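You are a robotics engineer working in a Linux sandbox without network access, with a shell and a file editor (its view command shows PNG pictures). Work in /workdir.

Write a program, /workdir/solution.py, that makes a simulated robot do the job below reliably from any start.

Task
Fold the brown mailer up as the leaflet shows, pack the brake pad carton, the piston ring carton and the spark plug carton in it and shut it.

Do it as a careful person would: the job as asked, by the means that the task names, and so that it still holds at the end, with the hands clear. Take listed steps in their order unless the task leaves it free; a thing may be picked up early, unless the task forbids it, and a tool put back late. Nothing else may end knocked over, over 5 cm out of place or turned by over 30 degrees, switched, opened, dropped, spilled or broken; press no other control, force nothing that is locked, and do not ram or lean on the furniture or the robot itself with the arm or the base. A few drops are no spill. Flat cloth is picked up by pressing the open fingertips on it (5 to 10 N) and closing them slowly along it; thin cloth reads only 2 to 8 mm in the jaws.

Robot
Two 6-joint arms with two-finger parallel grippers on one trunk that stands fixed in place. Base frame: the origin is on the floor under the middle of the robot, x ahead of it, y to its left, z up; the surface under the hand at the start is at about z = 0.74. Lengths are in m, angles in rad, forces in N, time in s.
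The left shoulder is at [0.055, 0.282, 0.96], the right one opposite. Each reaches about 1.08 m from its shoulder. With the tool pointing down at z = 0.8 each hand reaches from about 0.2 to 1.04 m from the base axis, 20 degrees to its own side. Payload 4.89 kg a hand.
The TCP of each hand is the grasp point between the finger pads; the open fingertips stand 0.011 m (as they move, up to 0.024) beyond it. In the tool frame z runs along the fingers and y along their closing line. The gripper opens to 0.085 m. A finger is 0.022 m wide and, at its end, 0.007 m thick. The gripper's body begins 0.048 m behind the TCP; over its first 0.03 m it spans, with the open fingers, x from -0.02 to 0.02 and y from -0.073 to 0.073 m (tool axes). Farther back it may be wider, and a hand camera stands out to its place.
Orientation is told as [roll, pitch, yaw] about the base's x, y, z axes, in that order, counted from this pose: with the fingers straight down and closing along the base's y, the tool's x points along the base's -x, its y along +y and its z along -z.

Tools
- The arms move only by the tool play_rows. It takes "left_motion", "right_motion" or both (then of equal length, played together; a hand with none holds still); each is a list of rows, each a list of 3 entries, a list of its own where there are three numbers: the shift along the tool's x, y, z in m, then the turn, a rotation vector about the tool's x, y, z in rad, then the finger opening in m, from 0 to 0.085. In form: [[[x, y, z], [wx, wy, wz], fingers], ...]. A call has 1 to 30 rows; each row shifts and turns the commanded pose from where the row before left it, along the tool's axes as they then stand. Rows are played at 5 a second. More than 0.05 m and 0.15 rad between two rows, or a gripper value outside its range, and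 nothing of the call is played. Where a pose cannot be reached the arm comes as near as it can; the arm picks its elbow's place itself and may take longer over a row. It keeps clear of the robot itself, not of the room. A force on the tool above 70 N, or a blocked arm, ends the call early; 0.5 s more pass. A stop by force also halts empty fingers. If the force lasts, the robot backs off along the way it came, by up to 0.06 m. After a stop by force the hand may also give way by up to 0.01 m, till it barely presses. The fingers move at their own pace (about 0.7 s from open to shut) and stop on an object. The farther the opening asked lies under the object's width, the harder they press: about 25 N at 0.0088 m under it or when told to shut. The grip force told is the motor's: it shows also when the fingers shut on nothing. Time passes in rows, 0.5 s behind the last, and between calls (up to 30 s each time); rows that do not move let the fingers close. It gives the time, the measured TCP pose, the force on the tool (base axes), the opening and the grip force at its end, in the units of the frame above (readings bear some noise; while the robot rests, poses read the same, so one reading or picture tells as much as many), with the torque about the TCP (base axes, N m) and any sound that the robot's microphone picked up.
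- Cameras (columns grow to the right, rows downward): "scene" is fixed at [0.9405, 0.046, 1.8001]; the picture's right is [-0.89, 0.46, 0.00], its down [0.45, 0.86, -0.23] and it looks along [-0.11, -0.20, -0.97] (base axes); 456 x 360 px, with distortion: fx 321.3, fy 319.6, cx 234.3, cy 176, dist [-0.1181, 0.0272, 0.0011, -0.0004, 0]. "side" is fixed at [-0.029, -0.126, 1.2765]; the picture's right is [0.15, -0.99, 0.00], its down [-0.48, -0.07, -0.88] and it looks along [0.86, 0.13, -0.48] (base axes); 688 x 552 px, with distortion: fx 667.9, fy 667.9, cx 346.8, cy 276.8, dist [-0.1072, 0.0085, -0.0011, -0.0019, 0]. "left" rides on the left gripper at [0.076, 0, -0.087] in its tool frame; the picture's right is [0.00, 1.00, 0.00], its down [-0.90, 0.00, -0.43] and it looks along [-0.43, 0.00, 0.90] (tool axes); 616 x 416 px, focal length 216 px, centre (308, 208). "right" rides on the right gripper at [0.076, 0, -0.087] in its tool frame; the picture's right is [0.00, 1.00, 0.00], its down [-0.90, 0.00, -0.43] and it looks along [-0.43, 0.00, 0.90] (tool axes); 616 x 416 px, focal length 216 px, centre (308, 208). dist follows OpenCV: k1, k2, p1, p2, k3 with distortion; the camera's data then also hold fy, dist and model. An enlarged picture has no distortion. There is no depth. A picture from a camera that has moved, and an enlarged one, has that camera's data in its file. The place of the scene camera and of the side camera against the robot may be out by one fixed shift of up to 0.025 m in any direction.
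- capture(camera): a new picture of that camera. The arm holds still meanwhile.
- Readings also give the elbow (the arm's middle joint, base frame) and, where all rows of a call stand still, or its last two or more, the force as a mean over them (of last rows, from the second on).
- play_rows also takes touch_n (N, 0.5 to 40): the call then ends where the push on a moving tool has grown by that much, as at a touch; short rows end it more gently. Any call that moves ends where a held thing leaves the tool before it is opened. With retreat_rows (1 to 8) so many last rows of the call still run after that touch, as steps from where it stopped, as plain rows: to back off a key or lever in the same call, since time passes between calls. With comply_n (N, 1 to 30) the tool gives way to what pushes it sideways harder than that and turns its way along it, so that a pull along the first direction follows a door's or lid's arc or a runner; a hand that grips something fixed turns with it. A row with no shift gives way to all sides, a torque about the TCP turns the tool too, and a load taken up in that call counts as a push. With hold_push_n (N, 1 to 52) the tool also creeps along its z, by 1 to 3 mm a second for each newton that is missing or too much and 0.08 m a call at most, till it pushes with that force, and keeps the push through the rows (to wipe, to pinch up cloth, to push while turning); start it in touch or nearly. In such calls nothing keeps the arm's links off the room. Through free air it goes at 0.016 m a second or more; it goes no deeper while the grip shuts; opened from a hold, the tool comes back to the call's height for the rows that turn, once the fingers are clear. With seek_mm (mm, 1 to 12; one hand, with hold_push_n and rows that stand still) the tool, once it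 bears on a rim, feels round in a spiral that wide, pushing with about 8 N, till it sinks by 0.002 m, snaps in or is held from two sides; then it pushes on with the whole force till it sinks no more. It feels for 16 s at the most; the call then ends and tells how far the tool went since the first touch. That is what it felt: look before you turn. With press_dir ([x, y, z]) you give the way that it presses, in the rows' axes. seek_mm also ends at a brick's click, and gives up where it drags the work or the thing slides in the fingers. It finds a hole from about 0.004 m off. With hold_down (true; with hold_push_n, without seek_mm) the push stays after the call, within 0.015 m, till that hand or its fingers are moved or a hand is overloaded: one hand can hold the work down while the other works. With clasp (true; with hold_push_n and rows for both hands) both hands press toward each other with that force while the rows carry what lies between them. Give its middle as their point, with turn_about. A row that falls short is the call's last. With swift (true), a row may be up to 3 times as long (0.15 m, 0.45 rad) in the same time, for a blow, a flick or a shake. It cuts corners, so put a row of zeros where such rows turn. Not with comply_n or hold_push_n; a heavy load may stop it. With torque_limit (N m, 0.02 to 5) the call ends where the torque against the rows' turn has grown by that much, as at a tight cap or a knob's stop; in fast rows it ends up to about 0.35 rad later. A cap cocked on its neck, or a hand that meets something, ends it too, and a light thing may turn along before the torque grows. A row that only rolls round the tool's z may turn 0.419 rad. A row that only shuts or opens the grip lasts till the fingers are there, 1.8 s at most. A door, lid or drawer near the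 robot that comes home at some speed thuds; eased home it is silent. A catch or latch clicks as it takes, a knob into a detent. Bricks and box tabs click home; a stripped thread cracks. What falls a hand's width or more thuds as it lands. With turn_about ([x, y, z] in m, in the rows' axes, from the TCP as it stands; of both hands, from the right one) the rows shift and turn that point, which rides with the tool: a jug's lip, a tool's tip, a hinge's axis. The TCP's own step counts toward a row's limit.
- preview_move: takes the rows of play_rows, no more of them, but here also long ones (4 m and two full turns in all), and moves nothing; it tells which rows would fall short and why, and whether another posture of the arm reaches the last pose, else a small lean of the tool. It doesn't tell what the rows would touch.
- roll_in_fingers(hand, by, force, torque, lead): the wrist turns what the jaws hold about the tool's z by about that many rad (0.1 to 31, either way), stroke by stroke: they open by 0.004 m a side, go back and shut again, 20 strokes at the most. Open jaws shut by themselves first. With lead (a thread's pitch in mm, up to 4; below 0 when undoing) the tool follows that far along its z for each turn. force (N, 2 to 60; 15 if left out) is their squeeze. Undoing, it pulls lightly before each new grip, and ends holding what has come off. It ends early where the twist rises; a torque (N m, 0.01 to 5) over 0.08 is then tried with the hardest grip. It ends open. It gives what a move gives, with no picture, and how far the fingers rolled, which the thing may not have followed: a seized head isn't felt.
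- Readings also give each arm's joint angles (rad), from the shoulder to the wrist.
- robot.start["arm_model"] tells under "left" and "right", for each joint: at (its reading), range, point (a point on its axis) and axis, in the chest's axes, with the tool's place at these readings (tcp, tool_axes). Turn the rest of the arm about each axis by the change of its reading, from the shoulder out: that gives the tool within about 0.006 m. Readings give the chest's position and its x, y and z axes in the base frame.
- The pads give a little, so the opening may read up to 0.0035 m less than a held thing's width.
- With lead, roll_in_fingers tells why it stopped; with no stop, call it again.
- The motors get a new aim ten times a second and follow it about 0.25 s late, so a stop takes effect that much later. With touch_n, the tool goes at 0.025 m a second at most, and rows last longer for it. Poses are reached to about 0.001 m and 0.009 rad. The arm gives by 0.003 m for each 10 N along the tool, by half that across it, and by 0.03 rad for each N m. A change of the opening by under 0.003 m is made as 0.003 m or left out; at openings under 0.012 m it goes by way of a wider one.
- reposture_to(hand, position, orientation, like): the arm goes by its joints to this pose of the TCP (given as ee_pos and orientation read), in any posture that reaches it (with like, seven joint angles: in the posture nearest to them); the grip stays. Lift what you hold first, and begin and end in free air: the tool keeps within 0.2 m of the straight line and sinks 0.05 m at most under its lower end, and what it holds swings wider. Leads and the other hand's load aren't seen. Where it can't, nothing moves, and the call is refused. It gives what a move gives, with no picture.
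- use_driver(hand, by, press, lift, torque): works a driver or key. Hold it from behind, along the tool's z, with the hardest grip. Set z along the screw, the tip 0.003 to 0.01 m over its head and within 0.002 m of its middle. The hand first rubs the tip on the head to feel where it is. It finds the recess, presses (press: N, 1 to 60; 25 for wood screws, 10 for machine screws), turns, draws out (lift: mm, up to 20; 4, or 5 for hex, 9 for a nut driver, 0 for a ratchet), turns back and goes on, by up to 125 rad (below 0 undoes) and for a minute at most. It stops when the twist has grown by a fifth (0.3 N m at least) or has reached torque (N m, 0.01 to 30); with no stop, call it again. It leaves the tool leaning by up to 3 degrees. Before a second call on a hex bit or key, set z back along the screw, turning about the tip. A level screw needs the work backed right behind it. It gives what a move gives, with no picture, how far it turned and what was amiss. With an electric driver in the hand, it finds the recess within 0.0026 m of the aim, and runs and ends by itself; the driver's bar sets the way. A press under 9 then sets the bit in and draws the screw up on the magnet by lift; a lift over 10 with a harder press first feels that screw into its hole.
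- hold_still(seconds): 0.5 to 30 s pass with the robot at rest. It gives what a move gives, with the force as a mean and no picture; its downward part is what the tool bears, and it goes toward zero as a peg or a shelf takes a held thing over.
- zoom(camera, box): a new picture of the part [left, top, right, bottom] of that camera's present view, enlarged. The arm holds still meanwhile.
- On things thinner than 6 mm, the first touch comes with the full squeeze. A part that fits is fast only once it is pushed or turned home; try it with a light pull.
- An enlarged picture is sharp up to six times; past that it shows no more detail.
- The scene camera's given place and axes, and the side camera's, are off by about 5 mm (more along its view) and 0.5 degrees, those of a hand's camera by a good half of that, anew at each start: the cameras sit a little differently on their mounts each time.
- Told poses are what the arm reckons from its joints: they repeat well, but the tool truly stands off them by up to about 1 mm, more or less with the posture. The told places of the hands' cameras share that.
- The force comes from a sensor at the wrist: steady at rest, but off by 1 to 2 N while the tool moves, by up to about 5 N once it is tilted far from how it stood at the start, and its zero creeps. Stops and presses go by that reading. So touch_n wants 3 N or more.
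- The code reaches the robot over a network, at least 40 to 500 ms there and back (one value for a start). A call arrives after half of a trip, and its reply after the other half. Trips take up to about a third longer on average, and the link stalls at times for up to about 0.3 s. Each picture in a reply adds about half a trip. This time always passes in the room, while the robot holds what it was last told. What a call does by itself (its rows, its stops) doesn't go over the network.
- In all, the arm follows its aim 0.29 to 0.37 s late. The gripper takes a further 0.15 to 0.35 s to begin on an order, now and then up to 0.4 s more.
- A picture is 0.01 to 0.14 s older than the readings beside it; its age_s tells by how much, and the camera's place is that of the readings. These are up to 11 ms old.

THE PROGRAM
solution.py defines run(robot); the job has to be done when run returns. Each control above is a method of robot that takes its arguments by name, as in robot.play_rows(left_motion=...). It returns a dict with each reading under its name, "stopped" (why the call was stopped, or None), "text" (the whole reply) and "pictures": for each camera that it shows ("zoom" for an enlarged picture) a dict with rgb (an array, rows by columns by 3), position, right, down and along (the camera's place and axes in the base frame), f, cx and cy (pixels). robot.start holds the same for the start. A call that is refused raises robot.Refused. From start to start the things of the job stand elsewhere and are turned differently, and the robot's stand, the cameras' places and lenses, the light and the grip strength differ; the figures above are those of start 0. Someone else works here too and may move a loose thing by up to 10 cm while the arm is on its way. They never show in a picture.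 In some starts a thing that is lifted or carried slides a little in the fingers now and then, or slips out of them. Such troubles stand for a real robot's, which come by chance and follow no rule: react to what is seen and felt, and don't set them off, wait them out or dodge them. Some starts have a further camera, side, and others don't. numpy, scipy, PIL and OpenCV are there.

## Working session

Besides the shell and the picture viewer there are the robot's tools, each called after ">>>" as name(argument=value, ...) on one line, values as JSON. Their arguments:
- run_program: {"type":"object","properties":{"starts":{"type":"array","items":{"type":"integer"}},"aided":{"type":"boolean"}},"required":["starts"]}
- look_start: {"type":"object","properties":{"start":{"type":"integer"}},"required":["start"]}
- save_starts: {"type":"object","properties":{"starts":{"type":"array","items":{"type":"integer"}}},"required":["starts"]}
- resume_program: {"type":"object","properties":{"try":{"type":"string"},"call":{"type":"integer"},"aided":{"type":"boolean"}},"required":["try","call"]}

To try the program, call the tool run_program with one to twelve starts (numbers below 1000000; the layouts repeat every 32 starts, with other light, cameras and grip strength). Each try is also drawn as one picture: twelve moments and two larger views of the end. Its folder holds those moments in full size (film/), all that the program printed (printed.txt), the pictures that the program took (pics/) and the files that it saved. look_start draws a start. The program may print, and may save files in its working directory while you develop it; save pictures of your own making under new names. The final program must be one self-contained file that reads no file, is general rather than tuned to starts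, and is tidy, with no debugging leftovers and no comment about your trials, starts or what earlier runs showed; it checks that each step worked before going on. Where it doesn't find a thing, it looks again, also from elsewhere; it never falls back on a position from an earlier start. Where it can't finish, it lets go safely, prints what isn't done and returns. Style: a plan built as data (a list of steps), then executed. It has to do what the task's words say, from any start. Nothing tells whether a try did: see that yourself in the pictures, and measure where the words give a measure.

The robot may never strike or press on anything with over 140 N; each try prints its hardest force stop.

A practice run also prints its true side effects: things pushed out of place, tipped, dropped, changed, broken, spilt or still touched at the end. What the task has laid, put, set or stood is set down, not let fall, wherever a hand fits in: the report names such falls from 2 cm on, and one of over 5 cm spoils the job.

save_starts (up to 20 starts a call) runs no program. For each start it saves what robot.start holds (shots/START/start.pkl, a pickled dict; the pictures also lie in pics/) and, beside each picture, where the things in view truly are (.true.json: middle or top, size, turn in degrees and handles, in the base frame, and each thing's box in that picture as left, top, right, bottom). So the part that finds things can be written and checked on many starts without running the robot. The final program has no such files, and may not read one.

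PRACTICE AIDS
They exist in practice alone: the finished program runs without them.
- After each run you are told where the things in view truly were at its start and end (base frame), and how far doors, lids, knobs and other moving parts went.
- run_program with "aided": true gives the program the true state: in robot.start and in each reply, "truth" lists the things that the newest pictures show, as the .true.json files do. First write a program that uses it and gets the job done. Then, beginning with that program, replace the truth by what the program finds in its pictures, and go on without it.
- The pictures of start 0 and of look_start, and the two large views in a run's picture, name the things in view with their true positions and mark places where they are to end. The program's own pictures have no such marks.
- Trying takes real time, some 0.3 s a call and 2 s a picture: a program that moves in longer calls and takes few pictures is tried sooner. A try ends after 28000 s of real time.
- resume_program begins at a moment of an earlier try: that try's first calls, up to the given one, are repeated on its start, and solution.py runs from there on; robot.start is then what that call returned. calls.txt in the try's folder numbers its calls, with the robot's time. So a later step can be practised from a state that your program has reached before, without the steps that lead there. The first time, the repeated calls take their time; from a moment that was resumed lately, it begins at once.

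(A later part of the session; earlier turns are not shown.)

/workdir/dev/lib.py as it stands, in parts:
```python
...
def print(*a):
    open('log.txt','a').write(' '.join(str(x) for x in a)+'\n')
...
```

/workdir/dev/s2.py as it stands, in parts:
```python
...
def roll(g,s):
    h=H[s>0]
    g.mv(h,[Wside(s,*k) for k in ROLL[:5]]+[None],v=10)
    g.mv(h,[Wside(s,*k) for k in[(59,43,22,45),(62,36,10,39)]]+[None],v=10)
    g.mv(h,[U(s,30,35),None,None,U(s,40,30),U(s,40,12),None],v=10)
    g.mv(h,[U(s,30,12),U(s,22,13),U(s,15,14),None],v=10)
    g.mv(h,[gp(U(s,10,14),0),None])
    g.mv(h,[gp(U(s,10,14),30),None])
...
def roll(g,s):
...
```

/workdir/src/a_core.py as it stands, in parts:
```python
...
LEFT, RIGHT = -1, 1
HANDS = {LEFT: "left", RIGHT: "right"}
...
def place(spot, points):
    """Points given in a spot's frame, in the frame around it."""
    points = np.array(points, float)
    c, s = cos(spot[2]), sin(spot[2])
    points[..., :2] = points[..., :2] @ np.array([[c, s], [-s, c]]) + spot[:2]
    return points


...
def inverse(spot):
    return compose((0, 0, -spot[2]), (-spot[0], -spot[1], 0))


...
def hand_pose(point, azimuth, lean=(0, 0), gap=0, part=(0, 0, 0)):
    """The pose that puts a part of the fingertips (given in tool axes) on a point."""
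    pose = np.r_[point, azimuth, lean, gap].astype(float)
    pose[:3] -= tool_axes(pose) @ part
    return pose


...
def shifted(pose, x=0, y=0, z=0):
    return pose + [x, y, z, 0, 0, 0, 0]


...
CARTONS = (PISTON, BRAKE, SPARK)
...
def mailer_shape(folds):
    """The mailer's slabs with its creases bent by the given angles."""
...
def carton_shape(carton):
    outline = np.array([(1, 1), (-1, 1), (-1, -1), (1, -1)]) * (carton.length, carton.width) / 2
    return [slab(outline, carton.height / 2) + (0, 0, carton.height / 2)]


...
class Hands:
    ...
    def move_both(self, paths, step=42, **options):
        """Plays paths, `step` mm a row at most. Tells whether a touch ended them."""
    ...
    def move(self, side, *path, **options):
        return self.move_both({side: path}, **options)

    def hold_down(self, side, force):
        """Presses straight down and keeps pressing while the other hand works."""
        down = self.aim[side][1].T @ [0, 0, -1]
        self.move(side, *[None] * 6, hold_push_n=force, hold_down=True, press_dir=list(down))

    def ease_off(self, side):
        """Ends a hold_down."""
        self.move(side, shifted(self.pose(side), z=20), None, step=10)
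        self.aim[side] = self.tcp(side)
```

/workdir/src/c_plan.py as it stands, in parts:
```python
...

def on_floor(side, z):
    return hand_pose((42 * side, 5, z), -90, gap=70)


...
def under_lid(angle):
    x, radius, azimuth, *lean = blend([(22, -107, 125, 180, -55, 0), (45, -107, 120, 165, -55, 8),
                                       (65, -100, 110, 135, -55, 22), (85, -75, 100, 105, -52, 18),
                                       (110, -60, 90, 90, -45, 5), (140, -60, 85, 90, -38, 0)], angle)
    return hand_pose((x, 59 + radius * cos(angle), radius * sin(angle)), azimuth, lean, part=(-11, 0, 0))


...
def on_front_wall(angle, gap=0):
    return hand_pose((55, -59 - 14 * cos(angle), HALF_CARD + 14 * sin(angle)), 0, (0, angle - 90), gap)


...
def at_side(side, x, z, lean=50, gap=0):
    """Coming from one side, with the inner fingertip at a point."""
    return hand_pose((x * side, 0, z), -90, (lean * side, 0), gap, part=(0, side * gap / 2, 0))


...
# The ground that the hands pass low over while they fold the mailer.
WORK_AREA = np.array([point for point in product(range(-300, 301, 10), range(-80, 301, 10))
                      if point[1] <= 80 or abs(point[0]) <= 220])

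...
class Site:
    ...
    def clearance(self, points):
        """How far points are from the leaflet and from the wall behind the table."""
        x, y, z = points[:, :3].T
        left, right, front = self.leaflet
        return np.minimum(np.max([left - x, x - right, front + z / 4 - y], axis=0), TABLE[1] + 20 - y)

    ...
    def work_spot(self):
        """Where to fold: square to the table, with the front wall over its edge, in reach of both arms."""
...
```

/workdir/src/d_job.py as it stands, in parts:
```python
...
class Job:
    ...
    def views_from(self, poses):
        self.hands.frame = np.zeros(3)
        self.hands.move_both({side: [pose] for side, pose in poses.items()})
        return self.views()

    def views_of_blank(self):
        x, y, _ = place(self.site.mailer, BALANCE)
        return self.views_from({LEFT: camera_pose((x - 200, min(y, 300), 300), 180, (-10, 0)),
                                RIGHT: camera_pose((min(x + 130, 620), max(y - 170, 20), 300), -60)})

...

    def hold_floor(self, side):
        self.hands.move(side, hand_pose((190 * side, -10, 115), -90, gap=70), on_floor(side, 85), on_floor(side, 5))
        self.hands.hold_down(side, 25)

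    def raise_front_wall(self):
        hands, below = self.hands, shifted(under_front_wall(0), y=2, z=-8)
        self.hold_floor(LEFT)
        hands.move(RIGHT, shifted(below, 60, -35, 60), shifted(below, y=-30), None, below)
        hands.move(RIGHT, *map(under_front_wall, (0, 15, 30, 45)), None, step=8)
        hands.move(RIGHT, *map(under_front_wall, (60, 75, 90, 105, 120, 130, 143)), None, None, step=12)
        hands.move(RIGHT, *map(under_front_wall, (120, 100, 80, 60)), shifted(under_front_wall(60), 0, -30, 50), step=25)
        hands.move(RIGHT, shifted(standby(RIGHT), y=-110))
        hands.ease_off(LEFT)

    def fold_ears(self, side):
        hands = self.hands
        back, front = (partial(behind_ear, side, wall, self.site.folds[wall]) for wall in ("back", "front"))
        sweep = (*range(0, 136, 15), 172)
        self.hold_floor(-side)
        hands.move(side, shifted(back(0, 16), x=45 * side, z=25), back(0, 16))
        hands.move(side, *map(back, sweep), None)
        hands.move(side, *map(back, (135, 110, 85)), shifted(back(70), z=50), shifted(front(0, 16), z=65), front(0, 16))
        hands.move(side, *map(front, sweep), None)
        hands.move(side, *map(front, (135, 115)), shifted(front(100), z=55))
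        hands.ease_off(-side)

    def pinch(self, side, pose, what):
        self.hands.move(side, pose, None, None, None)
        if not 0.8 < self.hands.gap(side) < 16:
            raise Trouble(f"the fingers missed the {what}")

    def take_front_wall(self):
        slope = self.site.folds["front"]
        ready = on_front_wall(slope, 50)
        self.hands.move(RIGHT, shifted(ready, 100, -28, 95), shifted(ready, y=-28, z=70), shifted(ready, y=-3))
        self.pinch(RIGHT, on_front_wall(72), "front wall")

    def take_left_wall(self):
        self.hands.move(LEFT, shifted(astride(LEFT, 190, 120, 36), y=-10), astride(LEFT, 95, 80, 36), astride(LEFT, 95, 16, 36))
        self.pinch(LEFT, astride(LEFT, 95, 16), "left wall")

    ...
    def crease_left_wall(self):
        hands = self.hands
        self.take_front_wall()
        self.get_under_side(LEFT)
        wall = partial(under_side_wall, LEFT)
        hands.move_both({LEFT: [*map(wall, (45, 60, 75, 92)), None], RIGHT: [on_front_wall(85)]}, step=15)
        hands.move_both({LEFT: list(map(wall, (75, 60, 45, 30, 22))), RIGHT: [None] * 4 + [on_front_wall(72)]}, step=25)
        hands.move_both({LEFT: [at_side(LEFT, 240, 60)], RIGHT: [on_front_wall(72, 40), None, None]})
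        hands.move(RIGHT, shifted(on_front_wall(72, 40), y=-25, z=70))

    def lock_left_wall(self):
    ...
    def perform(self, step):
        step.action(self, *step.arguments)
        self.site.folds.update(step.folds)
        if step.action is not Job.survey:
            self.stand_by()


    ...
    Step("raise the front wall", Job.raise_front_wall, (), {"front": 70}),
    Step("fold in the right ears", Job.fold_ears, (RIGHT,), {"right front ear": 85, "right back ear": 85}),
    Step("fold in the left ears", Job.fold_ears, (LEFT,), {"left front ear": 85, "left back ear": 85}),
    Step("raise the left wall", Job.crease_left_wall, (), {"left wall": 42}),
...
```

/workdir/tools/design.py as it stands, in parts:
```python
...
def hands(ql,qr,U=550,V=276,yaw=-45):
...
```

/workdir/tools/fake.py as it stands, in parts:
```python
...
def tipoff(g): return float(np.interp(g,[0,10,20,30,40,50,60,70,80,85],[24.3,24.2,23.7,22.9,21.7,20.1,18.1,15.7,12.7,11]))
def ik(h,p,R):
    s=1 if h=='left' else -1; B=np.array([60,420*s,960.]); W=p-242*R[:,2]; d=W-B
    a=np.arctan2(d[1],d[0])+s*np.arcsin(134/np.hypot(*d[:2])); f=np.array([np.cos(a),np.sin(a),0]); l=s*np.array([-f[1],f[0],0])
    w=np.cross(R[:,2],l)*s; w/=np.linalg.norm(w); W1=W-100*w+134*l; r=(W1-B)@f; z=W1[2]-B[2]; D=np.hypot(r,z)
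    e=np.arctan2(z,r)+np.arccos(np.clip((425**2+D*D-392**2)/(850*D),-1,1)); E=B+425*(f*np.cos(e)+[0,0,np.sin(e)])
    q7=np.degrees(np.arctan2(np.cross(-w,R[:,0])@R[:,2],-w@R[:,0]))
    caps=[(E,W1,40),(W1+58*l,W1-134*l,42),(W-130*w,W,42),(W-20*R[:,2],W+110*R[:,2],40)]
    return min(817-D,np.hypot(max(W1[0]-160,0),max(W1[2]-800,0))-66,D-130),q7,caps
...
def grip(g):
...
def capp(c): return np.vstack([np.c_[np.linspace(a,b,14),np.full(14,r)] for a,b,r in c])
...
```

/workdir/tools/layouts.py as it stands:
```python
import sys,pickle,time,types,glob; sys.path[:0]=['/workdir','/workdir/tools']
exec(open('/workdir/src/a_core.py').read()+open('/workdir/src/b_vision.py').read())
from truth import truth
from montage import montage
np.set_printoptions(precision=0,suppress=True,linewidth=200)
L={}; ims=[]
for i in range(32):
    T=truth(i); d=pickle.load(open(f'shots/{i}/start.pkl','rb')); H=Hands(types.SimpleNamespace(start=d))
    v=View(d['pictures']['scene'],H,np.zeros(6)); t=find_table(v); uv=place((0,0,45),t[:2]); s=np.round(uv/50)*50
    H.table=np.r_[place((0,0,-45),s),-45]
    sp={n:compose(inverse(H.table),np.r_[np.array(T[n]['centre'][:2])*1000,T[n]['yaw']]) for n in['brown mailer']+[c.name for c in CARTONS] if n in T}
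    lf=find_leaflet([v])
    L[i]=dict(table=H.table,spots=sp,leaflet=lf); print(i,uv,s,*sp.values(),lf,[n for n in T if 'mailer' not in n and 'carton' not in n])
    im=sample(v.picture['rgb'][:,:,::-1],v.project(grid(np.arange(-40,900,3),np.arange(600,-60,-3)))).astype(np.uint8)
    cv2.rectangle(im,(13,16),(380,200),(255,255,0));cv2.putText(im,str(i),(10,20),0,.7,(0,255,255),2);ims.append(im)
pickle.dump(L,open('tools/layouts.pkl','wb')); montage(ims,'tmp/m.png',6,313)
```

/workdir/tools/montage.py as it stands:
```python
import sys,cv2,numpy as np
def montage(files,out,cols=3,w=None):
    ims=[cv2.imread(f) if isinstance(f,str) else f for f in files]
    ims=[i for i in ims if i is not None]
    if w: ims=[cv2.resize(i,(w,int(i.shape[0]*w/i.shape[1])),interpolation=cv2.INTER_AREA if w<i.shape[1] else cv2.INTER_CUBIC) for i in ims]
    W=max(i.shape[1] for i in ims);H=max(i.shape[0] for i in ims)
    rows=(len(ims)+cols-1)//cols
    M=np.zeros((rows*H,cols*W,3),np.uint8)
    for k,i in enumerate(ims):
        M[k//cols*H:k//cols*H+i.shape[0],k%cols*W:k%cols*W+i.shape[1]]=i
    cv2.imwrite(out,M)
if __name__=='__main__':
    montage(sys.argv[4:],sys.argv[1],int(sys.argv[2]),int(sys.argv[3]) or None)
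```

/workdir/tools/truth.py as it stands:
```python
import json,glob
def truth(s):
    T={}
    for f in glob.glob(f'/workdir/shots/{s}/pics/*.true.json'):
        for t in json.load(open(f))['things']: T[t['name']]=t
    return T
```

```bash
cd /workdir && sed -i 's/s=np.round(uv\/50)\*50$/s=np.array({2:(150,300),6:(200,250),7:(250,250),23:(200,300)}.get(i,np.round(uv\/50)*50),float)/' tools/layouts.py && python3 tools/layouts.py >/dev/null && cat > tools/dry.py <<'E'
"""dry run of src/*.py on true layouts. usage: dry.py START...   env ALL=1, STEPS=n"""
import sys,os,pickle,time,glob,types
sys.path[:0]=['/workdir/tools']
import fake as F
from scipy.spatial import cKDTree
exec(compile(''.join(open(f).read() for f in sorted(glob.glob('/workdir/src/*.py'))),'sol','exec'))
np.set_printoptions(precision=0,suppress=True,linewidth=200)
L=pickle.load(open('/workdir/tools/layouts.pkl','rb')); LOW=[]
def surface(slabs):
    P=[]
    for s in slabs:
        r=np.linspace(s[1],np.roll(s[1],1,0),25).reshape(-1,3); P.append(np.linspace(r,s[1].mean(0),8).reshape(-1,3))
    return np.vstack(P)
class Dry:
    class Refused(Exception): pass
    def __init__(s,st):
        s.start=pickle.load(open(f'/workdir/shots/{st}/start.pkl','rb')); s.t=s.n=0
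        s.P={h:[np.array(s.start[h+'_ee_pos'])*1000,Rotation.from_euler('xyz',s.start[h+'_orientation']).as_matrix()@F.R0,85] for h in('left','right')}
    def play_rows(s,left_motion=None,right_motion=None,**kw):
        M={h:m for h,m in(('left',left_motion),('right',right_motion)) if m}; s.n+=1; W=dict(reach=999,q7=999,hands=999,fixed=999,mailer=999,carton=999); stop=None
        site=s.job.site; H=s.job.hands; T=lambda p:place(inverse(H.table),p[:,:3])-(0,0,740)
        f=sys._getframe(1); names=[]
        while f:
            if f.f_code.co_name not in('move','move_both','hold_down','ease_off','<module>','perform','run','attempt','main'): names.append(f.f_code.co_name+':'+str(f.f_lineno))
            f=f.f_back
        mt=cKDTree(place(site.mailer,surface(mailer_shape(site.folds)))); ct=cKDTree(np.vstack([place(sp,surface(carton_shape(c))) for c,sp in site.cartons.items()]))
        for i in range(len(next(iter(M.values())))):
            s.t+=.2; C={}; G={}
            for side,h in HANDS.items():
                p,R,g=s.P[h]
                if h in M:
                    d,w,g=M[h][i]; assert np.linalg.norm(d)<=.05 and np.linalg.norm(w)<=.15 and 0<=g<=.085,(d,w,g)
                    p=p+R@np.array(d)*1000; R=R@Rotation.from_rotvec(w).as_matrix(); g=g*1000+H.squeeze[side]
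                    z=(p+R[:,2]*F.tipoff(g))[2]
                    if 'touch_n' in kw and z<740: stop='touch'; p=p+(0,0,740-z)
                    s.P[h]=[p,R,g]
                m,q7,c=F.ik(h,p,R); C[h]=F.capp(c); G[h]=p+F.grip(g)[::3]@R.T
                if h in M:
                    g_=T(G[h])
                    for k,v in dict(reach=m,q7=175-abs(q7),fixed=min(site.clearance(g_).min(),(site.clearance(T(C[h]))-C[h][:,3]).min()),mailer=mt.query(g_,distance_upper_bound=40)[0].min(),carton=ct.query(g_,distance_upper_bound=40)[0].min()).items(): W[k]=min(W[k],v)
                    if s.index in range(2,9): LOW.append(place(inverse(site.mailer),g_[g_[:,2]<34]))
            d=cKDTree(G['left']).query(G['right'],distance_upper_bound=60)[0].min()
            for a,b in(('left','right'),('right','left')): d=min(d,(cKDTree(G[a]).query(C[b][:,:3])[0]-C[b][:,3]).min())
            d=min(d,(cdist(C['left'][:,:3],C['right'][:,:3])-C['left'][:,None,3]-C['right'][None,:,3]).min()); W['hands']=min(W['hands'],d)
            if stop: break
        s.t+=.8; fn=names[0].split(':')[0]
        bad=W['reach']<15 or W['q7']<5 or W['hands']<25 or W['fixed']<14 or W['carton']<6 and fn not in('pick_up','set_down','pack','park','push','carry_in') and s.index<10 or W['mailer']<8 and fn in('stand_by','views_from')
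        if bad or os.environ.get('ALL'): print(f'  #{s.n} t{s.t:.0f}','<'.join(names[:2]),*[f'{k} {v:.0f}' for k,v in W.items() if v<40])
        r=dict(s.start); r.update(text='click',stopped=stop,time=s.t)
        for h,(p,R,g) in s.P.items(): r[h+'_ee_pos']=list(p/1000); r[h+'_orientation']=list(Rotation.from_matrix(R@F.R0).as_euler('xyz')); r[h+'_finger_gap']=max(g,2)/1000
        return r
def main(st,layout=None):
    l=layout or L[st]; rob=Dry(st); job=rob.job=Job(rob); site=job.site
    job.hands.table=l['table']; site.leaflet=l['leaflet']; site.mailer=l['spots']['brown mailer']; site.cartons={c:l['spots'][c.name] for c in CARTONS}
    job.views=lambda *a:[]; job.see_mailer=lambda *a,**k:0; job.see_cartons=lambda *a,**k:[]; job.check=lambda *a,**k:None
    site.work=site.work_spot(); out=[]; t=time.time(); print(st,place((0,0,45),l['table'][:2]),site.mailer,'work',site.work[0])
    sl,pk,gr=job.slide,job.park,site.grasp
    job.slide=lambda h,sp:(out.append(f"slide{[(round(v[0][0]),round(v[0][1]),v[1]) for v in h.values()]}->{sp[-1]}"),sl(h,sp))
    job.park=lambda c,r:(pk(c,r),out.append(f'park {c.colour}->{site.cartons[c][:2]}'))
    def g2(*a):
        g=gr(*a); t=f'{g.carton.colour}:{g.lean},{g.tilt},+{g.opening-g.carton.width}'
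        if t not in out and (g.lean>8 or g.tilt or g.opening-g.carton.width<20): out.append(t)
        return g
    site.grasp=g2; rob.index=0
    job.views_from(LOOKOUTS[0]); job.views_of_blank()
    try:
        for rob.index,step in list(enumerate(PLAN))[1:int(os.environ.get('STEPS',99))]: job.perform(step)
    except Trouble as e: print('  TROUBLE',e)
    print('   ',*out,'| calls',rob.n,'time',round(rob.t),'cpu',round(time.time()-t))
if __name__=='__main__':
    for a in sys.argv[1:]: main(int(a))
    if LOW: pickle.dump(np.vstack(LOW),open('/workdir/tmp/low.pkl','wb'))
E
ALL=1 python3 tools/dry.py 4 2>&1 | cut -c1-150 | awk 'NF>3'
```

```text
4 [150. 200.] [431. 115.  -2.] work 420.0
  #3 t14 pick_up:965<park:993 fixed 20 carton 39
  #4 t15 pick_up:971<park:993 fixed 20 carton 14
  #5 t16 pick_up:972<park:993 fixed 20 carton 12
  #6 t17 pick_up:975<park:993 fixed 21 carton 1
  #7 t19 pick_up:978<park:993 fixed 21 carton 1
  #8 t21 park:995<<lambda>:59 fixed 18 carton 28
  #9 t22 set_down:985<park:996 fixed 18 carton 36
  #10 t23 set_down:988<park:996 fixed 17 carton 33
  #11 t25 set_down:989<park:996 fixed 17 carton 34
  #12 t28 views_from:881<views_of_blank:886 fixed 33
  #13 t30 pick_up:965<park:993 carton 35
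  #14 t31 pick_up:971<park:993 carton 12
  #15 t32 pick_up:972<park:993 carton 12
  #16 t34 pick_up:975<park:993 carton 1
  #17 t35 pick_up:978<park:993 carton 1
  #18 t38 park:995<<lambda>:59 carton 2
  #19 t39 set_down:985<park:996 carton 1
  #20 t40 set_down:988<park:996 carton 1
  #21 t42 set_down:989<park:996 carton 1
  #23 t47 pick_up:965<park:993 carton 36
  #24 t48 pick_up:971<park:993 carton 14
  #25 t49 pick_up:972<park:993 mailer 28 carton 13
  #26 t51 pick_up:975<park:993 mailer 39 carton 1
  #27 t52 pick_up:978<park:993 carton 1
  #28 t55 park:995<<lambda>:59 carton 24
  #29 t56 set_down:985<park:996 carton 38
  #30 t57 set_down:988<park:996 carton 37
  #31 t59 set_down:989<park:996 carton 39
  #33 t65 slide:1005<<lambda>:58 q7 28
  #34 t66 slide:1010<<lambda>:58 q7 28 fixed 38 mailer 30
  #35 t67 slide:1012<<lambda>:58 mailer 15
  #36 t68 slide:1012<<lambda>:58 q7 28 fixed 31 mailer 14
  #37 t70 slide:1017<<lambda>:58 q7 28 fixed 31 mailer 3
  #38 t72 slide:1018<<lambda>:58 q7 26 fixed 39 mailer 1
  #39 t74 slide:1019<<lambda>:58 q7 26 mailer 1
  #40 t76 views_from:881<views_of_blank:886 q7 34
  #42 t84 raise_back_wall:1045 mailer 3 carton 13
  #43 t86 raise_back_wall:1047 mailer 1
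  #44 t88 raise_back_wall:1048 mailer 26 carton 19
  #45 t89 raise_back_wall:1049 mailer 1
  #46 t92 raise_back_wall:1050 mailer 2
  #47 t94 raise_back_wall:1051 mailer 2
  #48 t97 raise_back_wall:1052 mailer 36
  #49 t100 raise_back_wall:1053 hands 30
  #51 t105 raise_back_wall:1055 mailer 12
  #53 t113 hold_floor:1058<raise_front_wall:1063 mailer 2
  #54 t115 hold_floor:1059<raise_front_wall:1063 mailer 2
  #55 t118 raise_front_wall:1064 mailer 2
  #56 t121 raise_front_wall:1065 mailer 1
  #57 t124 raise_front_wall:1066 hands 25 mailer 10
  #58 t126 raise_front_wall:1067 hands 26 mailer 19
  #60 t129 raise_front_wall:1069 mailer 12
  #62 t134 hold_floor:1058<fold_ears:1075 mailer 2
  #63 t136 hold_floor:1059<fold_ears:1075 mailer 2
  #64 t140 fold_ears:1076 q7 34 mailer 10
  #65 t143 fold_ears:1077 q7 26 hands 25 mailer 0
  #66 t146 fold_ears:1078 q7 23 mailer 12
  #67 t149 fold_ears:1079 q7 25 hands 30 mailer 0
  #68 t151 fold_ears:1080 q7 31 mailer 21
  #69 t152 fold_ears:1081 mailer 12
  #70 t157 stand_by:939 q7 25 mailer 36
  #71 t159 hold_floor:1058<fold_ears:1075 mailer 2
  #72 t161 hold_floor:1059<fold_ears:1075 mailer 2
  #73 t165 fold_ears:1076 mailer 10
  #74 t168 fold_ears:1077 hands 1 mailer 0
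  #75 t171 fold_ears:1078 hands 24 mailer 14
  #76 t174 fold_ears:1079 hands -26 mailer 0
  #77 t176 fold_ears:1080 hands -7 mailer 23
  #78 t177 fold_ears:1081 hands 11 mailer 9
  #79 t182 stand_by:939 hands 17 mailer 17
  #80 t186 take_front_wall:1091<crease_left_wall:1129 q7 23 mailer 20
  #81 t187 pinch:1084<take_front_wall:1092 q7 33 mailer 1
  #82 t190 get_under_side:1103<crease_left_wall:1130 q7 31 mailer 0
  #83 t191 get_under_side:1104<crease_left_wall:1130 mailer 2
  #84 t193 get_under_side:1105<crease_left_wall:1130 q7 31 mailer 0
  #85 t196 crease_left_wall:1132 q7 35 mailer 1
  #86 t199 crease_left_wall:1133 q7 33 mailer 1
  #87 t200 crease_left_wall:1134 q7 33 mailer 18
  #88 t202 crease_left_wall:1135 q7 31 mailer 19
  #89 t206 stand_by:939 q7 21
  #90 t210 lock_left_wall:1140 q7 36 mailer 3
  #91 t212 lock_left_wall:1142 mailer 0
  #92 t213 lock_left_wall:1144 mailer 1
  #93 t216 lock_left_wall:1145 mailer 1
  #94 t219 roll_over:1111<lock_left_wall:1146 mailer 0
  #95 t220 roll_over:1114<lock_left_wall:1146 mailer 1
  #96 t223 roll_over:1115<lock_left_wall:1146 mailer 0
  #97 t225 roll_over:1118<lock_left_wall:1146 mailer 1
  #98 t226 roll_over:1119<lock_left_wall:1146 mailer 1
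  #99 t228 roll_over:1120<lock_left_wall:1146 mailer 11
  #100 t230 roll_over:1123<lock_left_wall:1146 mailer 5
  #101 t231 roll_over:1124<lock_left_wall:1146 mailer 18
  #102 t232 lock_left_wall:1147 mailer 2
  #103 t236 stand_by:939 q7 34 mailer 3
  #104 t238 take_left_wall:1095<lock_right_wall:1152 mailer 5
  #105 t240 pinch:1084<take_left_wall:1096 mailer 0
  #106 t242 get_under_side:1103<lock_right_wall:1153 reach 31 mailer 0
  #107 t244 get_under_side:1104<lock_right_wall:1153 mailer 2
  #108 t246 get_under_side:1105<lock_right_wall:1153 mailer 0
  #110 t251 roll_over:1111<lock_right_wall:1155 mailer 11
  #111 t254 roll_over:1115<lock_right_wall:1155 mailer 1
  #112 t256 roll_over:1118<lock_right_wall:1155 mailer 1
  #113 t257 roll_over:1119<lock_right_wall:1155 mailer 5
  #114 t259 roll_over:1120<lock_right_wall:1155 mailer 5
  #115 t260 roll_over:1122<lock_right_wall:1155 mailer 5
  #116 t262 roll_over:1123<lock_right_wall:1155 mailer 4
  #117 t263 roll_over:1124<lock_right_wall:1155 mailer 5
  #118 t265 stand_by:939 mailer 5
  #119 t268 pick_up:965<pack:1166 fixed 17 carton 39
  #120 t269 pick_up:971<pack:1166 fixed 17 carton 13
  #121 t270 pick_up:972<pack:1166 fixed 17 carton 12
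  #122 t271 pick_up:975<pack:1166 fixed 18 carton 1
  #123 t273 pick_up:978<pack:1166 fixed 18 carton 1
  #124 t278 pack:1169 fixed 18 mailer 16 carton 27
  #125 t279 set_down:985<pack:1171 mailer 3
  #126 t281 set_down:988<pack:1171 mailer 3
  #127 t283 set_down:989<pack:1171 mailer 12
  #128 t284 pack:1180 mailer 17 carton 36
  #129 t285 pack:1181 mailer 9 carton 28
  #130 t288 pack:1182 mailer 9 carton 2
  #131 t289 pack:1183 mailer 17 carton 33
  #132 t290 pack:1184 mailer 29
  #133 t293 stand_by:939 mailer 29
  #134 t295 pick_up:965<pack:1166 carton 36
  #135 t296 pick_up:971<pack:1166 carton 12
  #136 t297 pick_up:972<pack:1166 carton 12
  #137 t298 pick_up:975<pack:1166 carton 1
  #138 t300 pick_up:978<pack:1166 carton 1
  #139 t305 pack:1169 mailer 16 carton 24
  #140 t306 set_down:985<pack:1171 mailer 4 carton 15
  #141 t307 set_down:988<pack:1171 mailer 4 carton 12
  #142 t309 set_down:989<pack:1171 mailer 15 carton 14
  #143 t311 pack:1180 mailer 17 carton 16
  #144 t312 pack:1181 mailer 13 carton 3
  #145 t315 pack:1182 mailer 13 carton 1
  #146 t316 pack:1183 mailer 17 carton 33
  #147 t317 pack:1184 mailer 29
  #148 t319 stand_by:939 mailer 29
  #150 t322 pick_up:971<pack:1166 carton 14
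  #151 t323 pick_up:972<pack:1166 carton 13
  #152 t325 pick_up:975<pack:1166 carton 1
  #153 t326 pick_up:978<pack:1166 carton 4
  #154 t331 pack:1169 mailer 17 carton 32
  #155 t332 set_down:985<pack:1171 mailer 13 carton 3
  #156 t333 set_down:988<pack:1171 mailer 13 carton 1
  #157 t335 set_down:989<pack:1171 mailer 17 carton 10
  #158 t336 pack:1184 mailer 29
  #159 t338 stand_by:939 mailer 29
  #160 t343 take_tuck:1190<fold_wing:1196 mailer 28
  #161 t344 pinch:1084<take_tuck:1192 mailer 2
  #162 t348 fold_wing:1197 mailer 15
  #163 t351 fold_wing:1198 q7 27 mailer 1
  #164 t353 fold_wing:1199 q7 24 mailer 9
  #165 t354 fold_wing:1200 mailer 23
  #166 t359 stand_by:939 q7 21 mailer 36
  #167 t363 take_tuck:1190<fold_wing:1196 q7 36 mailer 28
  #168 t365 pinch:1084<take_tuck:1192 mailer 2
  #169 t368 fold_wing:1197 mailer 15
  #170 t371 fold_wing:1198 mailer 1
  #171 t373 fold_wing:1199 mailer 8
  #172 t375 fold_wing:1200 mailer 23
  #173 t379 stand_by:939 q7 37 mailer 36
  #174 t383 hold_left_wall:1203<fold_tuck:1208 mailer 6
  #175 t385 hold_left_wall:1204<fold_tuck:1208 mailer 6
  #176 t389 take_tuck:1190<fold_tuck:1209 q7 36 mailer 28
  #177 t390 pinch:1084<take_tuck:1192 mailer 2
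  #178 t392 fold_tuck:1211 mailer 0
  #179 t394 fold_tuck:1211 mailer 0
  #180 t395 fold_tuck:1211 mailer 1
  #181 t397 fold_tuck:1211 mailer 1
  #182 t399 fold_tuck:1212 mailer 1
  #183 t401 fold_tuck:1213 q7 39 mailer 1
  #184 t402 fold_tuck:1214 mailer 11
  #185 t407 stand_by:939 q7 28 mailer 11
  #186 t411 hold_left_wall:1203<shut:1219 mailer 6
  #187 t413 hold_left_wall:1204<shut:1219 mailer 6
  #188 t417 shut:1220 q7 40 mailer 13
  #189 t419 shut:1221 mailer 1
  #190 t421 shut:1222 mailer 0
  #191 t422 shut:1224 mailer 0
  #192 t424 shut:1224 mailer 1
  #193 t425 shut:1224 mailer 3
  #194 t426 shut:1224 mailer 1
  #195 t428 shut:1224 mailer 1
  #196 t429 shut:1224 mailer 5 carton 36
  #197 t431 shut:1225 mailer 7
  #198 t434 shut:1226 mailer 23 carton 27
  #199 t435 shut:1227 mailer 11
  #200 t437 shut:1228 mailer 11
  #201 t441 stand_by:939 q7 30 mailer 39
    park blue->[180. 455.] park red->[ 80. 230.] park yellow->[755. 230.] slide[(-120, 122, 0), (120, 122, 0)]->[420.  73.   0.] | calls 201 time 441 
```

```bash
cd /workdir && python3 - <<'E'
p='src/d_job.py'; s=open(p).read()
s=s.replace('''    def hold_floor(self, side):
        self.hands.move(side, hand_pose((190 * side, -10, 115), -90, gap=70), on_floor(side, 85), on_floor(side, 5))
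        self.hands.hold_down(side, 25)
''','''    def hold_floor(self):
        self.hands.move(LEFT, hand_pose((-190, -10, 115), -90, gap=70), on_floor(85), on_floor(5))
        self.hands.hold_down(LEFT, 25)
''')
s=s.replace('self.hold_floor(LEFT)','self.hold_floor()')
s=s.replace('''        self.hold_floor(-side)
        hands.move(side, shifted(back''','''        hands.move(side, shifted(back''')
s=s.replace('''shifted(front(100), z=55))
        hands.ease_off(-side)
''','''shifted(front(100), z=55))

    def fold_right_ears(self):
        self.hold_floor()
        self.sweep_ears(RIGHT, self.site.folds["front"])
        self.hands.ease_off(LEFT)

    def fold_left_ears(self):
        self.take_front_wall()
        self.sweep_ears(LEFT, 72)
        self.leave_front_wall()
''')
s=s.replace('''    def fold_ears(self, side):
        hands = self.hands
        back, front = (partial(behind_ear, side, wall, self.site.folds[wall]) for wall in ("back", "front"))
''','''    def sweep_ears(self, side, front_slope):
        hands = self.hands
        back = partial(behind_ear, side, "back", self.site.folds["back"])
        front = partial(behind_ear, side, "front", front_slope)
''')
s=s.replace('''    def take_left_wall(self):''','''    def leave_front_wall(self):
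        self.hands.move(RIGHT, on_front_wall(72, 40), None, None)
        self.hands.move(RIGHT, shifted(on_front_wall(72, 40), y=-25, z=70))

    def take_left_wall(self):''')
s=s.replace('''        hands.move_both({LEFT: [at_side(LEFT, 240, 60)], RIGHT: [on_front_wall(72, 40), None, None]})
        hands.move(RIGHT, shifted(on_front_wall(72, 40), y=-25, z=70))
''','''        hands.move(LEFT, at_side(LEFT, 240, 60))
        self.leave_front_wall()
''')
s=s.replace('Job.fold_ears, (RIGHT,)','Job.fold_right_ears, ()').replace('Job.fold_ears, (LEFT,)','Job.fold_left_ears, ()')
open(p,'w').write(s)
p='src/c_plan.py'; s=open(p).read()
s=s.replace('''def on_floor(side, z):
    return hand_pose((42 * side, 5, z), -90, gap=70)''','''def on_floor(z):
    return hand_pose((-42, 5, z), -90, gap=70)''')
open(p,'w').write(s)
E
python3 tools/dry.py 4 | cut -c1-150; python3 - <<'E'
import pickle,numpy as np
P=pickle.load(open('/workdir/tmp/low.pkl','rb'))
for y in range(240,-140,-20):
    print(f'{y:5d}',''.join(f'{P[m,2].min():3.0f}' if (m:=(abs(P[:,0]-x)<=10)&(abs(P[:,1]-y)<=10)).any() else '  .' for x in range(-380,320,20)))
print('     ',''.join(f'{x//10:3d}' for x in range(-380,320,20)))
E
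```

```text
4 [150. 200.] [431. 115.  -2.] work 420.0
  #57 t124 raise_front_wall:1066 hands 25 mailer 10
  #105 t239 stand_by:939 q7 34 mailer 3
  #120 t268 stand_by:939 mailer 5
    park blue->[180. 455.] park red->[ 80. 230.] park yellow->[755. 230.] slide[(-120, 122, 0), (120, 122, 0)]->[420.  73.   0.] | calls 203 time 444 
  240   .  .  .  .  .  .  .  .  .  .  .  .  .  .  .  .  .  .  .  .  .  .  .  .  .  .  .  .  .  .  .  .  .  .  .
  220   .  .  .  .  .  .  .  .  .  .  .  .  .  .  .  .  .  .  .  .  .  .  .  .  .  .  .  .  .  .  .  .  .  .  .
  200   .  .  .  .  .  .  .  .  .  .  .  .  .  .  .  .  .  .  .  .  .  .  .  .  .  .  .  .  .  .  .  .  .  .  .
  180   .  .  .  . 24 24 24  .  .  .  . 29 29 29  .  .  .  .  .  .  .  .  .  .  .  .  .  .  .  .  .  .  .  .  .
  160   .  .  .  . 24 24 24  .  .  .  . 31 31 31  .  .  .  .  .  .  .  .  .  .  .  .  .  .  .  .  .  .  .  .  .
  140   .  .  .  .  .  .  .  .  .  .  .  .  .  .  .  .  .  .  .  .  .  .  .  .  .  .  .  .  .  .  .  .  .  .  .
  120   .  .  .  .  .  .  .  .  .  .  . 29 30  .  .  .  .  .  .  .  .  .  .  .  .  . 28 33  .  .  .  .  .  .  .
  100   .  .  .  .  .  .  .  .  .  . 29 17  6 17  .  .  .  .  .  .  .  .  .  .  . 16  7 18 30  .  .  .  .  .  .
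   80   .  .  .  .  .  .  .  .  .  .  . 23 12 18  .  .  .  .  .  .  .  .  .  .  . 23  8 19 31  .  .  .  .  .  .
   60   .  .  .  .  .  .  .  .  .  .  . 33 18 29  .  . 28 33  .  .  . 33 28  .  . 33 18 29  .  .  .  .  .  .  .
   40   .  .  .  .  .  .  .  .  .  .  .  . 29 33  .  . 28 30  .  .  .  . 26  .  . 31 26  .  .  .  .  .  .  .  .
   20   .  . 15 15 15 15 10 10 10 10 15  .  . 24 16  9 14  .  .  5  .  . 22 22 14 16  .  . 33  5  5  5 13 15 15
    0   .  . 15 15 15 15  4  4  4  4 15  .  . 16 14  5 14 26  .  5  . 24 14 14 14 16  .  . 15  4  4  4  4 15 15
  -20   .  . 15 15 15 15 13  5  5  5 33  .  . 16 14 18 12  5  .  .  .  7 12 14 16 21  .  . 15  8  8  8 15 15 15
  -40   .  .  .  .  .  .  .  .  .  .  .  . 29 31  . 34 18 18  .  .  . 13 13 33  . 31 29  .  .  .  .  .  .  .  .
  -60   .  .  .  .  .  .  .  .  .  .  .  . 22 26  . 27 27 23  .  .  . 15 13 30  . 26 22  .  .  .  .  .  .  .  .
  -80   .  .  .  .  .  .  .  .  .  .  .  . 15 21  .  . 32  3 31  . 34  3  7  .  . 18 15  .  .  .  .  .  .  .  .
 -100   .  .  .  .  .  .  .  .  .  .  .  . 14 16  .  . -4-11  .  .  .-14-17  .  . 16 11  .  .  .  .  .  .  .  .
 -120   .  .  .  .  .  .  .  .  .  .  .  .  .  .  . 30 12  8 13 13 13-24-24  .  .  . 33  .  .  .  .  .  .  .  .
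      -38-36-34-32-30-28-26-24-22-20-18-16-14-12-10 -8 -6 -4 -2  0  2  4  6  8 10 12 14 16 18 20 22 24 26 28 30
```

```bash
cd /workdir && python3 - <<'E'
p='src/c_plan.py'; s=open(p).read()
s=s.replace('''product(range(-300, 301, 10), range(-80, 301, 10))
                      if point[1] <= 80 or abs(point[0]) <= 220])''','''product(range(-345, 346, 10), range(-80, 261, 10))
                      if abs(point[1]) <= 20 or abs(point[0]) <= 165])''')
s=s.replace('(22, -107, 125, 180, -55, 0)','(22, -107, 125, 180, -52, 0)')
open(p,'w').write(s)
E
sed -i "s/W\['mailer'\]<8 and fn in/W['mailer']<2.5 and fn in/; s/W\['hands'\]<25/W['hands']<20/" tools/dry.py
(STEPS=2 python3 tools/dry.py $(seq 0 15) > tmp/a.txt 2>&1 & STEPS=2 python3 tools/dry.py $(seq 16 31) > tmp/b.txt 2>&1; wait); cat tmp/a.txt tmp/b.txt | tr -s ' ' | sed 's/\. / /g; s/, /,/g' | cut -c1-330
```

```text
0 [150 300.] [360 109 -19.] work 335.0
 park blue->[280 430.] park red->[ 80 255.] slide[(-120,122,0),(120,122,0)]->[335 73 0.] | calls 31 time 63 cpu 1
1 [200 250.] [412 99 12.] work 330.0
 park red->[ 80 280.] slide[(-120,122,0),(120,122,0)]->[330 73 0.] | calls 21 time 46 cpu 1
2 [150 300.] [431 214 103.] work 335.0
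 #20 t50 views_from:881<views_of_blank:886 hands -45
 park red->[205 430.] slide[(98,233,180),(-120,122,0)]->[335 73 0.] | calls 21 time 54 cpu 1
3 [200 300.] [466 134 21.] work 285.0
 park red->[ 55 380.] slide[(-120,122,0),(164,-71,0)]->[305 79 2.] slide[(-120,122,0),(120,122,0)]->[285 73 0.] | calls 29 time 61 cpu 1
4 [150 200.] [431 115 -2.] work 420.0
 park yellow->[680 230.] slide[(-120,122,0),(120,122,0)]->[420 73 0.] | calls 21 time 45 cpu 1
5 [150 300.] [372 240 25.] work 335.0
 park red->[ 55 180.] park yellow->[730 155.] slide[(-120,122,0),(164,-71,0)]->[339 91 3.] slide[(-120,122,0),(120,122,0)]->[335 73 0.] | calls 39 time 78 cpu 1
6 [200 250.] [ 407 169 -145.] work 330.0
 TROUBLE there is no room to slide the mailer
 park blue->[ 55 205.] slide[(164,-71,0),(-120,122,180)]->[ 370 149 -116.] | calls 20 time 44 cpu 1
7 [250 250.] [302 186 -27.] work 280.0
 park blue->[ 55 430.] park red->[180 430.] slide[(-120,122,0),(120,122,0)]->[280 73 0.] | calls 31 time 68 cpu 1
8 [200 300.] [378 213 -7.] work 285.0
 park blue->[155 430.] park red->[ 55 380.] slide[(-120,122,0),(164,-71,0)]->[298 93 -1.] slide[(-120,122,0),(120,122,0)]->[285 73 0.] | calls 39 time 78 cpu 1
9 [150 300.] [456 189 22.] work 335.0
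 TROUBLE there is no room to slide the mailer
 park blue->[105 380.] | calls 12 time 29 cpu 1
10 [150 200.] [479 172 7.] work 420.0
 park blue->[155 355.] slide[(-120,122,0),(164,-71,0)]->[432 93 1.] slide[(-120,122,0),(120,122,0)]->[420 73 0.] | calls 29 time 60 cpu 1
11 [150 200.] [433 151 -19.] work 420.0
 park blue->[ 55 180.] park yellow->[730 180.] slide[(-120,122,0),(120,122,0)]->[420 73 0.] | calls 31 time 64 cpu 1
12 [150 300.] [369 171 -6.] work 335.0
 #13 t33 slide:1005<<lambda>:58 reach 4 fixed 29
 park red->[130 405.] slide[(-120,122,0),(120,122,0)]->[335 73 0.] | calls 21 time 50 cpu 1
13 [150 300.] [428 211 0.] work 335.0
 park blue->[205 430.] park red->[ 80 230.] slide[(-120,122,0),(164,-71,0)]->[348 93 0.] slide[(-120,122,0),(120,122,180)]->[335 73 0.] | calls 39 time 81 cpu 1
14 [150 300.] [460 141 20.] work 335.0
 park blue->[230 430.] park red->[ 80 230.] slide[(-120,122,0),(164,-71,0)]->[356 84 3.] slide[(-120,122,0),(120,122,0)]->[335 73 0.] | calls 39 time 79 cpu 1
15 [150 300.] [431 198 16.] work 335.0
 park blue->[ 55 180.] park red->[105 380.] slide[(-120,122,0),(164,-71,0)]->[349 91 2.] slide[(-120,122,0),(120,122,0)]->[335 73 0.] | calls 39 time 77 cpu 1
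16 [150 300.] [414 127 12.] work 335.0
 park blue->[105 380.] park red->[ 80 255.] slide[(-120,122,0),(164,-71,0)]->[355 86 3.] slide[(-120,122,0),(120,122,180)]->[335 73 0.] | calls 39 time 80 cpu 1
17 [150 300.] [383 189 -15.] work 335.0
 #13 t30 slide:1005<<lambda>:58 reach -0 fixed 36
 #14 t31 slide:1010<<lambda>:58 reach 13 fixed 35 mailer 30
 park blue->[130 405.] slide[(-120,122,0),(120,122,0)]->[335 73 0.] | calls 21 time 47 cpu 1
18 [150 300.] [345 203 -18.] work 335.0
 #33 t68 slide:1005<<lambda>:58 reach 8 fixed 33
 park blue->[ 55 255.] park red->[130 405.] park yellow->[655 180.] slide[(-120,122,0),(120,122,0)]->[335 73 0.] | calls 41 time 85 cpu 2
19 [150 200.] [384 166 -15.] work 395.0
 park red->[180 405.] slide[(-120,122,0),(164,-71,0)]->[390 110 -6.] slide[(-120,122,0),(120,122,0)]->[395 73 0.] | calls 29 time 61 cpu 1
20 [200 250.] [376 156 -62.] work 330.0
 park red->[ 80 305.] slide[(-164,-71,0),(120,122,0)]->[378 89 0.] slide[(-120,122,0),(120,122,0)]->[330 73 0.] | calls 29 time 63 cpu 1
21 [250 250.] [ 305 191 -126.] work 280.0
 TROUBLE there is no room to slide the mailer
 park blue->[180 430.] park red->[ 55 380.] slide[(164,-71,0),(-120,122,180)]->[ 285 166 -103.] | calls 30 time 60 cpu 1
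22 [150 200.] [435 175 18.] work 420.0
 park blue->[180 355.] slide[(-120,122,0),(120,122,0)]->[420 73 0.] | calls 21 time 49 cpu 1
23 [200 300.] [525 131 35.] work 285.0
 TROUBLE there is no room to slide the mailer
 park blue->[205 430.] park red->[ 55 380.] | calls 22 time 47 cpu 1
24 [150 250.] [483 268 128.] work 380.0
 TROUBLE there is no room to slide the mailer
 slide[(120,122,0),(-164,-71,0)]->[468 163 105.] park red->[ 55 280.] | calls 20 time 42 cpu 1
25 [250 250.] [382 149 -36.] work 280.0
 park blue->[ 80 405.] park red->[205 430.] slide[(-120,122,0),(120,122,0)]->[280 73 0.] | calls 31 time 66 cpu 1
26 [250 200.] [405 126 2.] work 320.0
 park blue->[ 55 205.] park red->[205 430.] slide[(-120,122,0),(164,-71,0)]->[354 94 1.] slide[(-120,122,0),(120,122,0)]->[320 73 0.] | calls 39 time 75 cpu 1
27 [250 250.] [ 273 276 -116.] work 280.0
 #13 t34 slide:1005<<lambda>:58 reach 5
 #19 t43 slide:1019<<lambda>:58 reach 0 hands 40 mailer 1
 #20 t46 views_from:881<views_of_blank:886 reach 15 hands 12
 TROUBLE there is no room to slide the mailer
 park red->[ 55 380.] slide[(120,122,0),(-98,233,180)]->[263 242 -99.] | calls 20 time 46 cpu 1
28 [150 300.] [424 236 129.] work 335.0
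 #30 t68 views_from:881<views_of_blank:886 hands -45
 park blue->[ 80 305.] park red->[ 55 180.] slide[(98,233,180),(-120,122,0)]->[335 73 0.] | calls 31 time 72 cpu 1
29 [200 250.] [422 164 -15.] work 330.0
 park blue->[255 430.] park red->[ 80 205.] slide[(-164,-71,0),(164,71,180)]->[345 88 -2.] slide[(-120,122,0),(120,122,0)]->[330 73 0.] | calls 39 time 82 cpu 1
30 [150 350.] [461 128 -7.] work 305.0
 park red->[ 55 280.] slide[(-120,122,0),(164,-71,0)]->[374 97 -3.] slide[(-120,122,0),(120,122,0)]->[305 73 0.] | calls 29 time 61 cpu 1
31 [150 200.] [421 181 -1.] work 420.0
 park blue->[180 355.] park red->[ 55 180.] slide[(-120,122,0),(120,122,0)]->[420 73 0.] | calls 31 time 64 cpu 1
```

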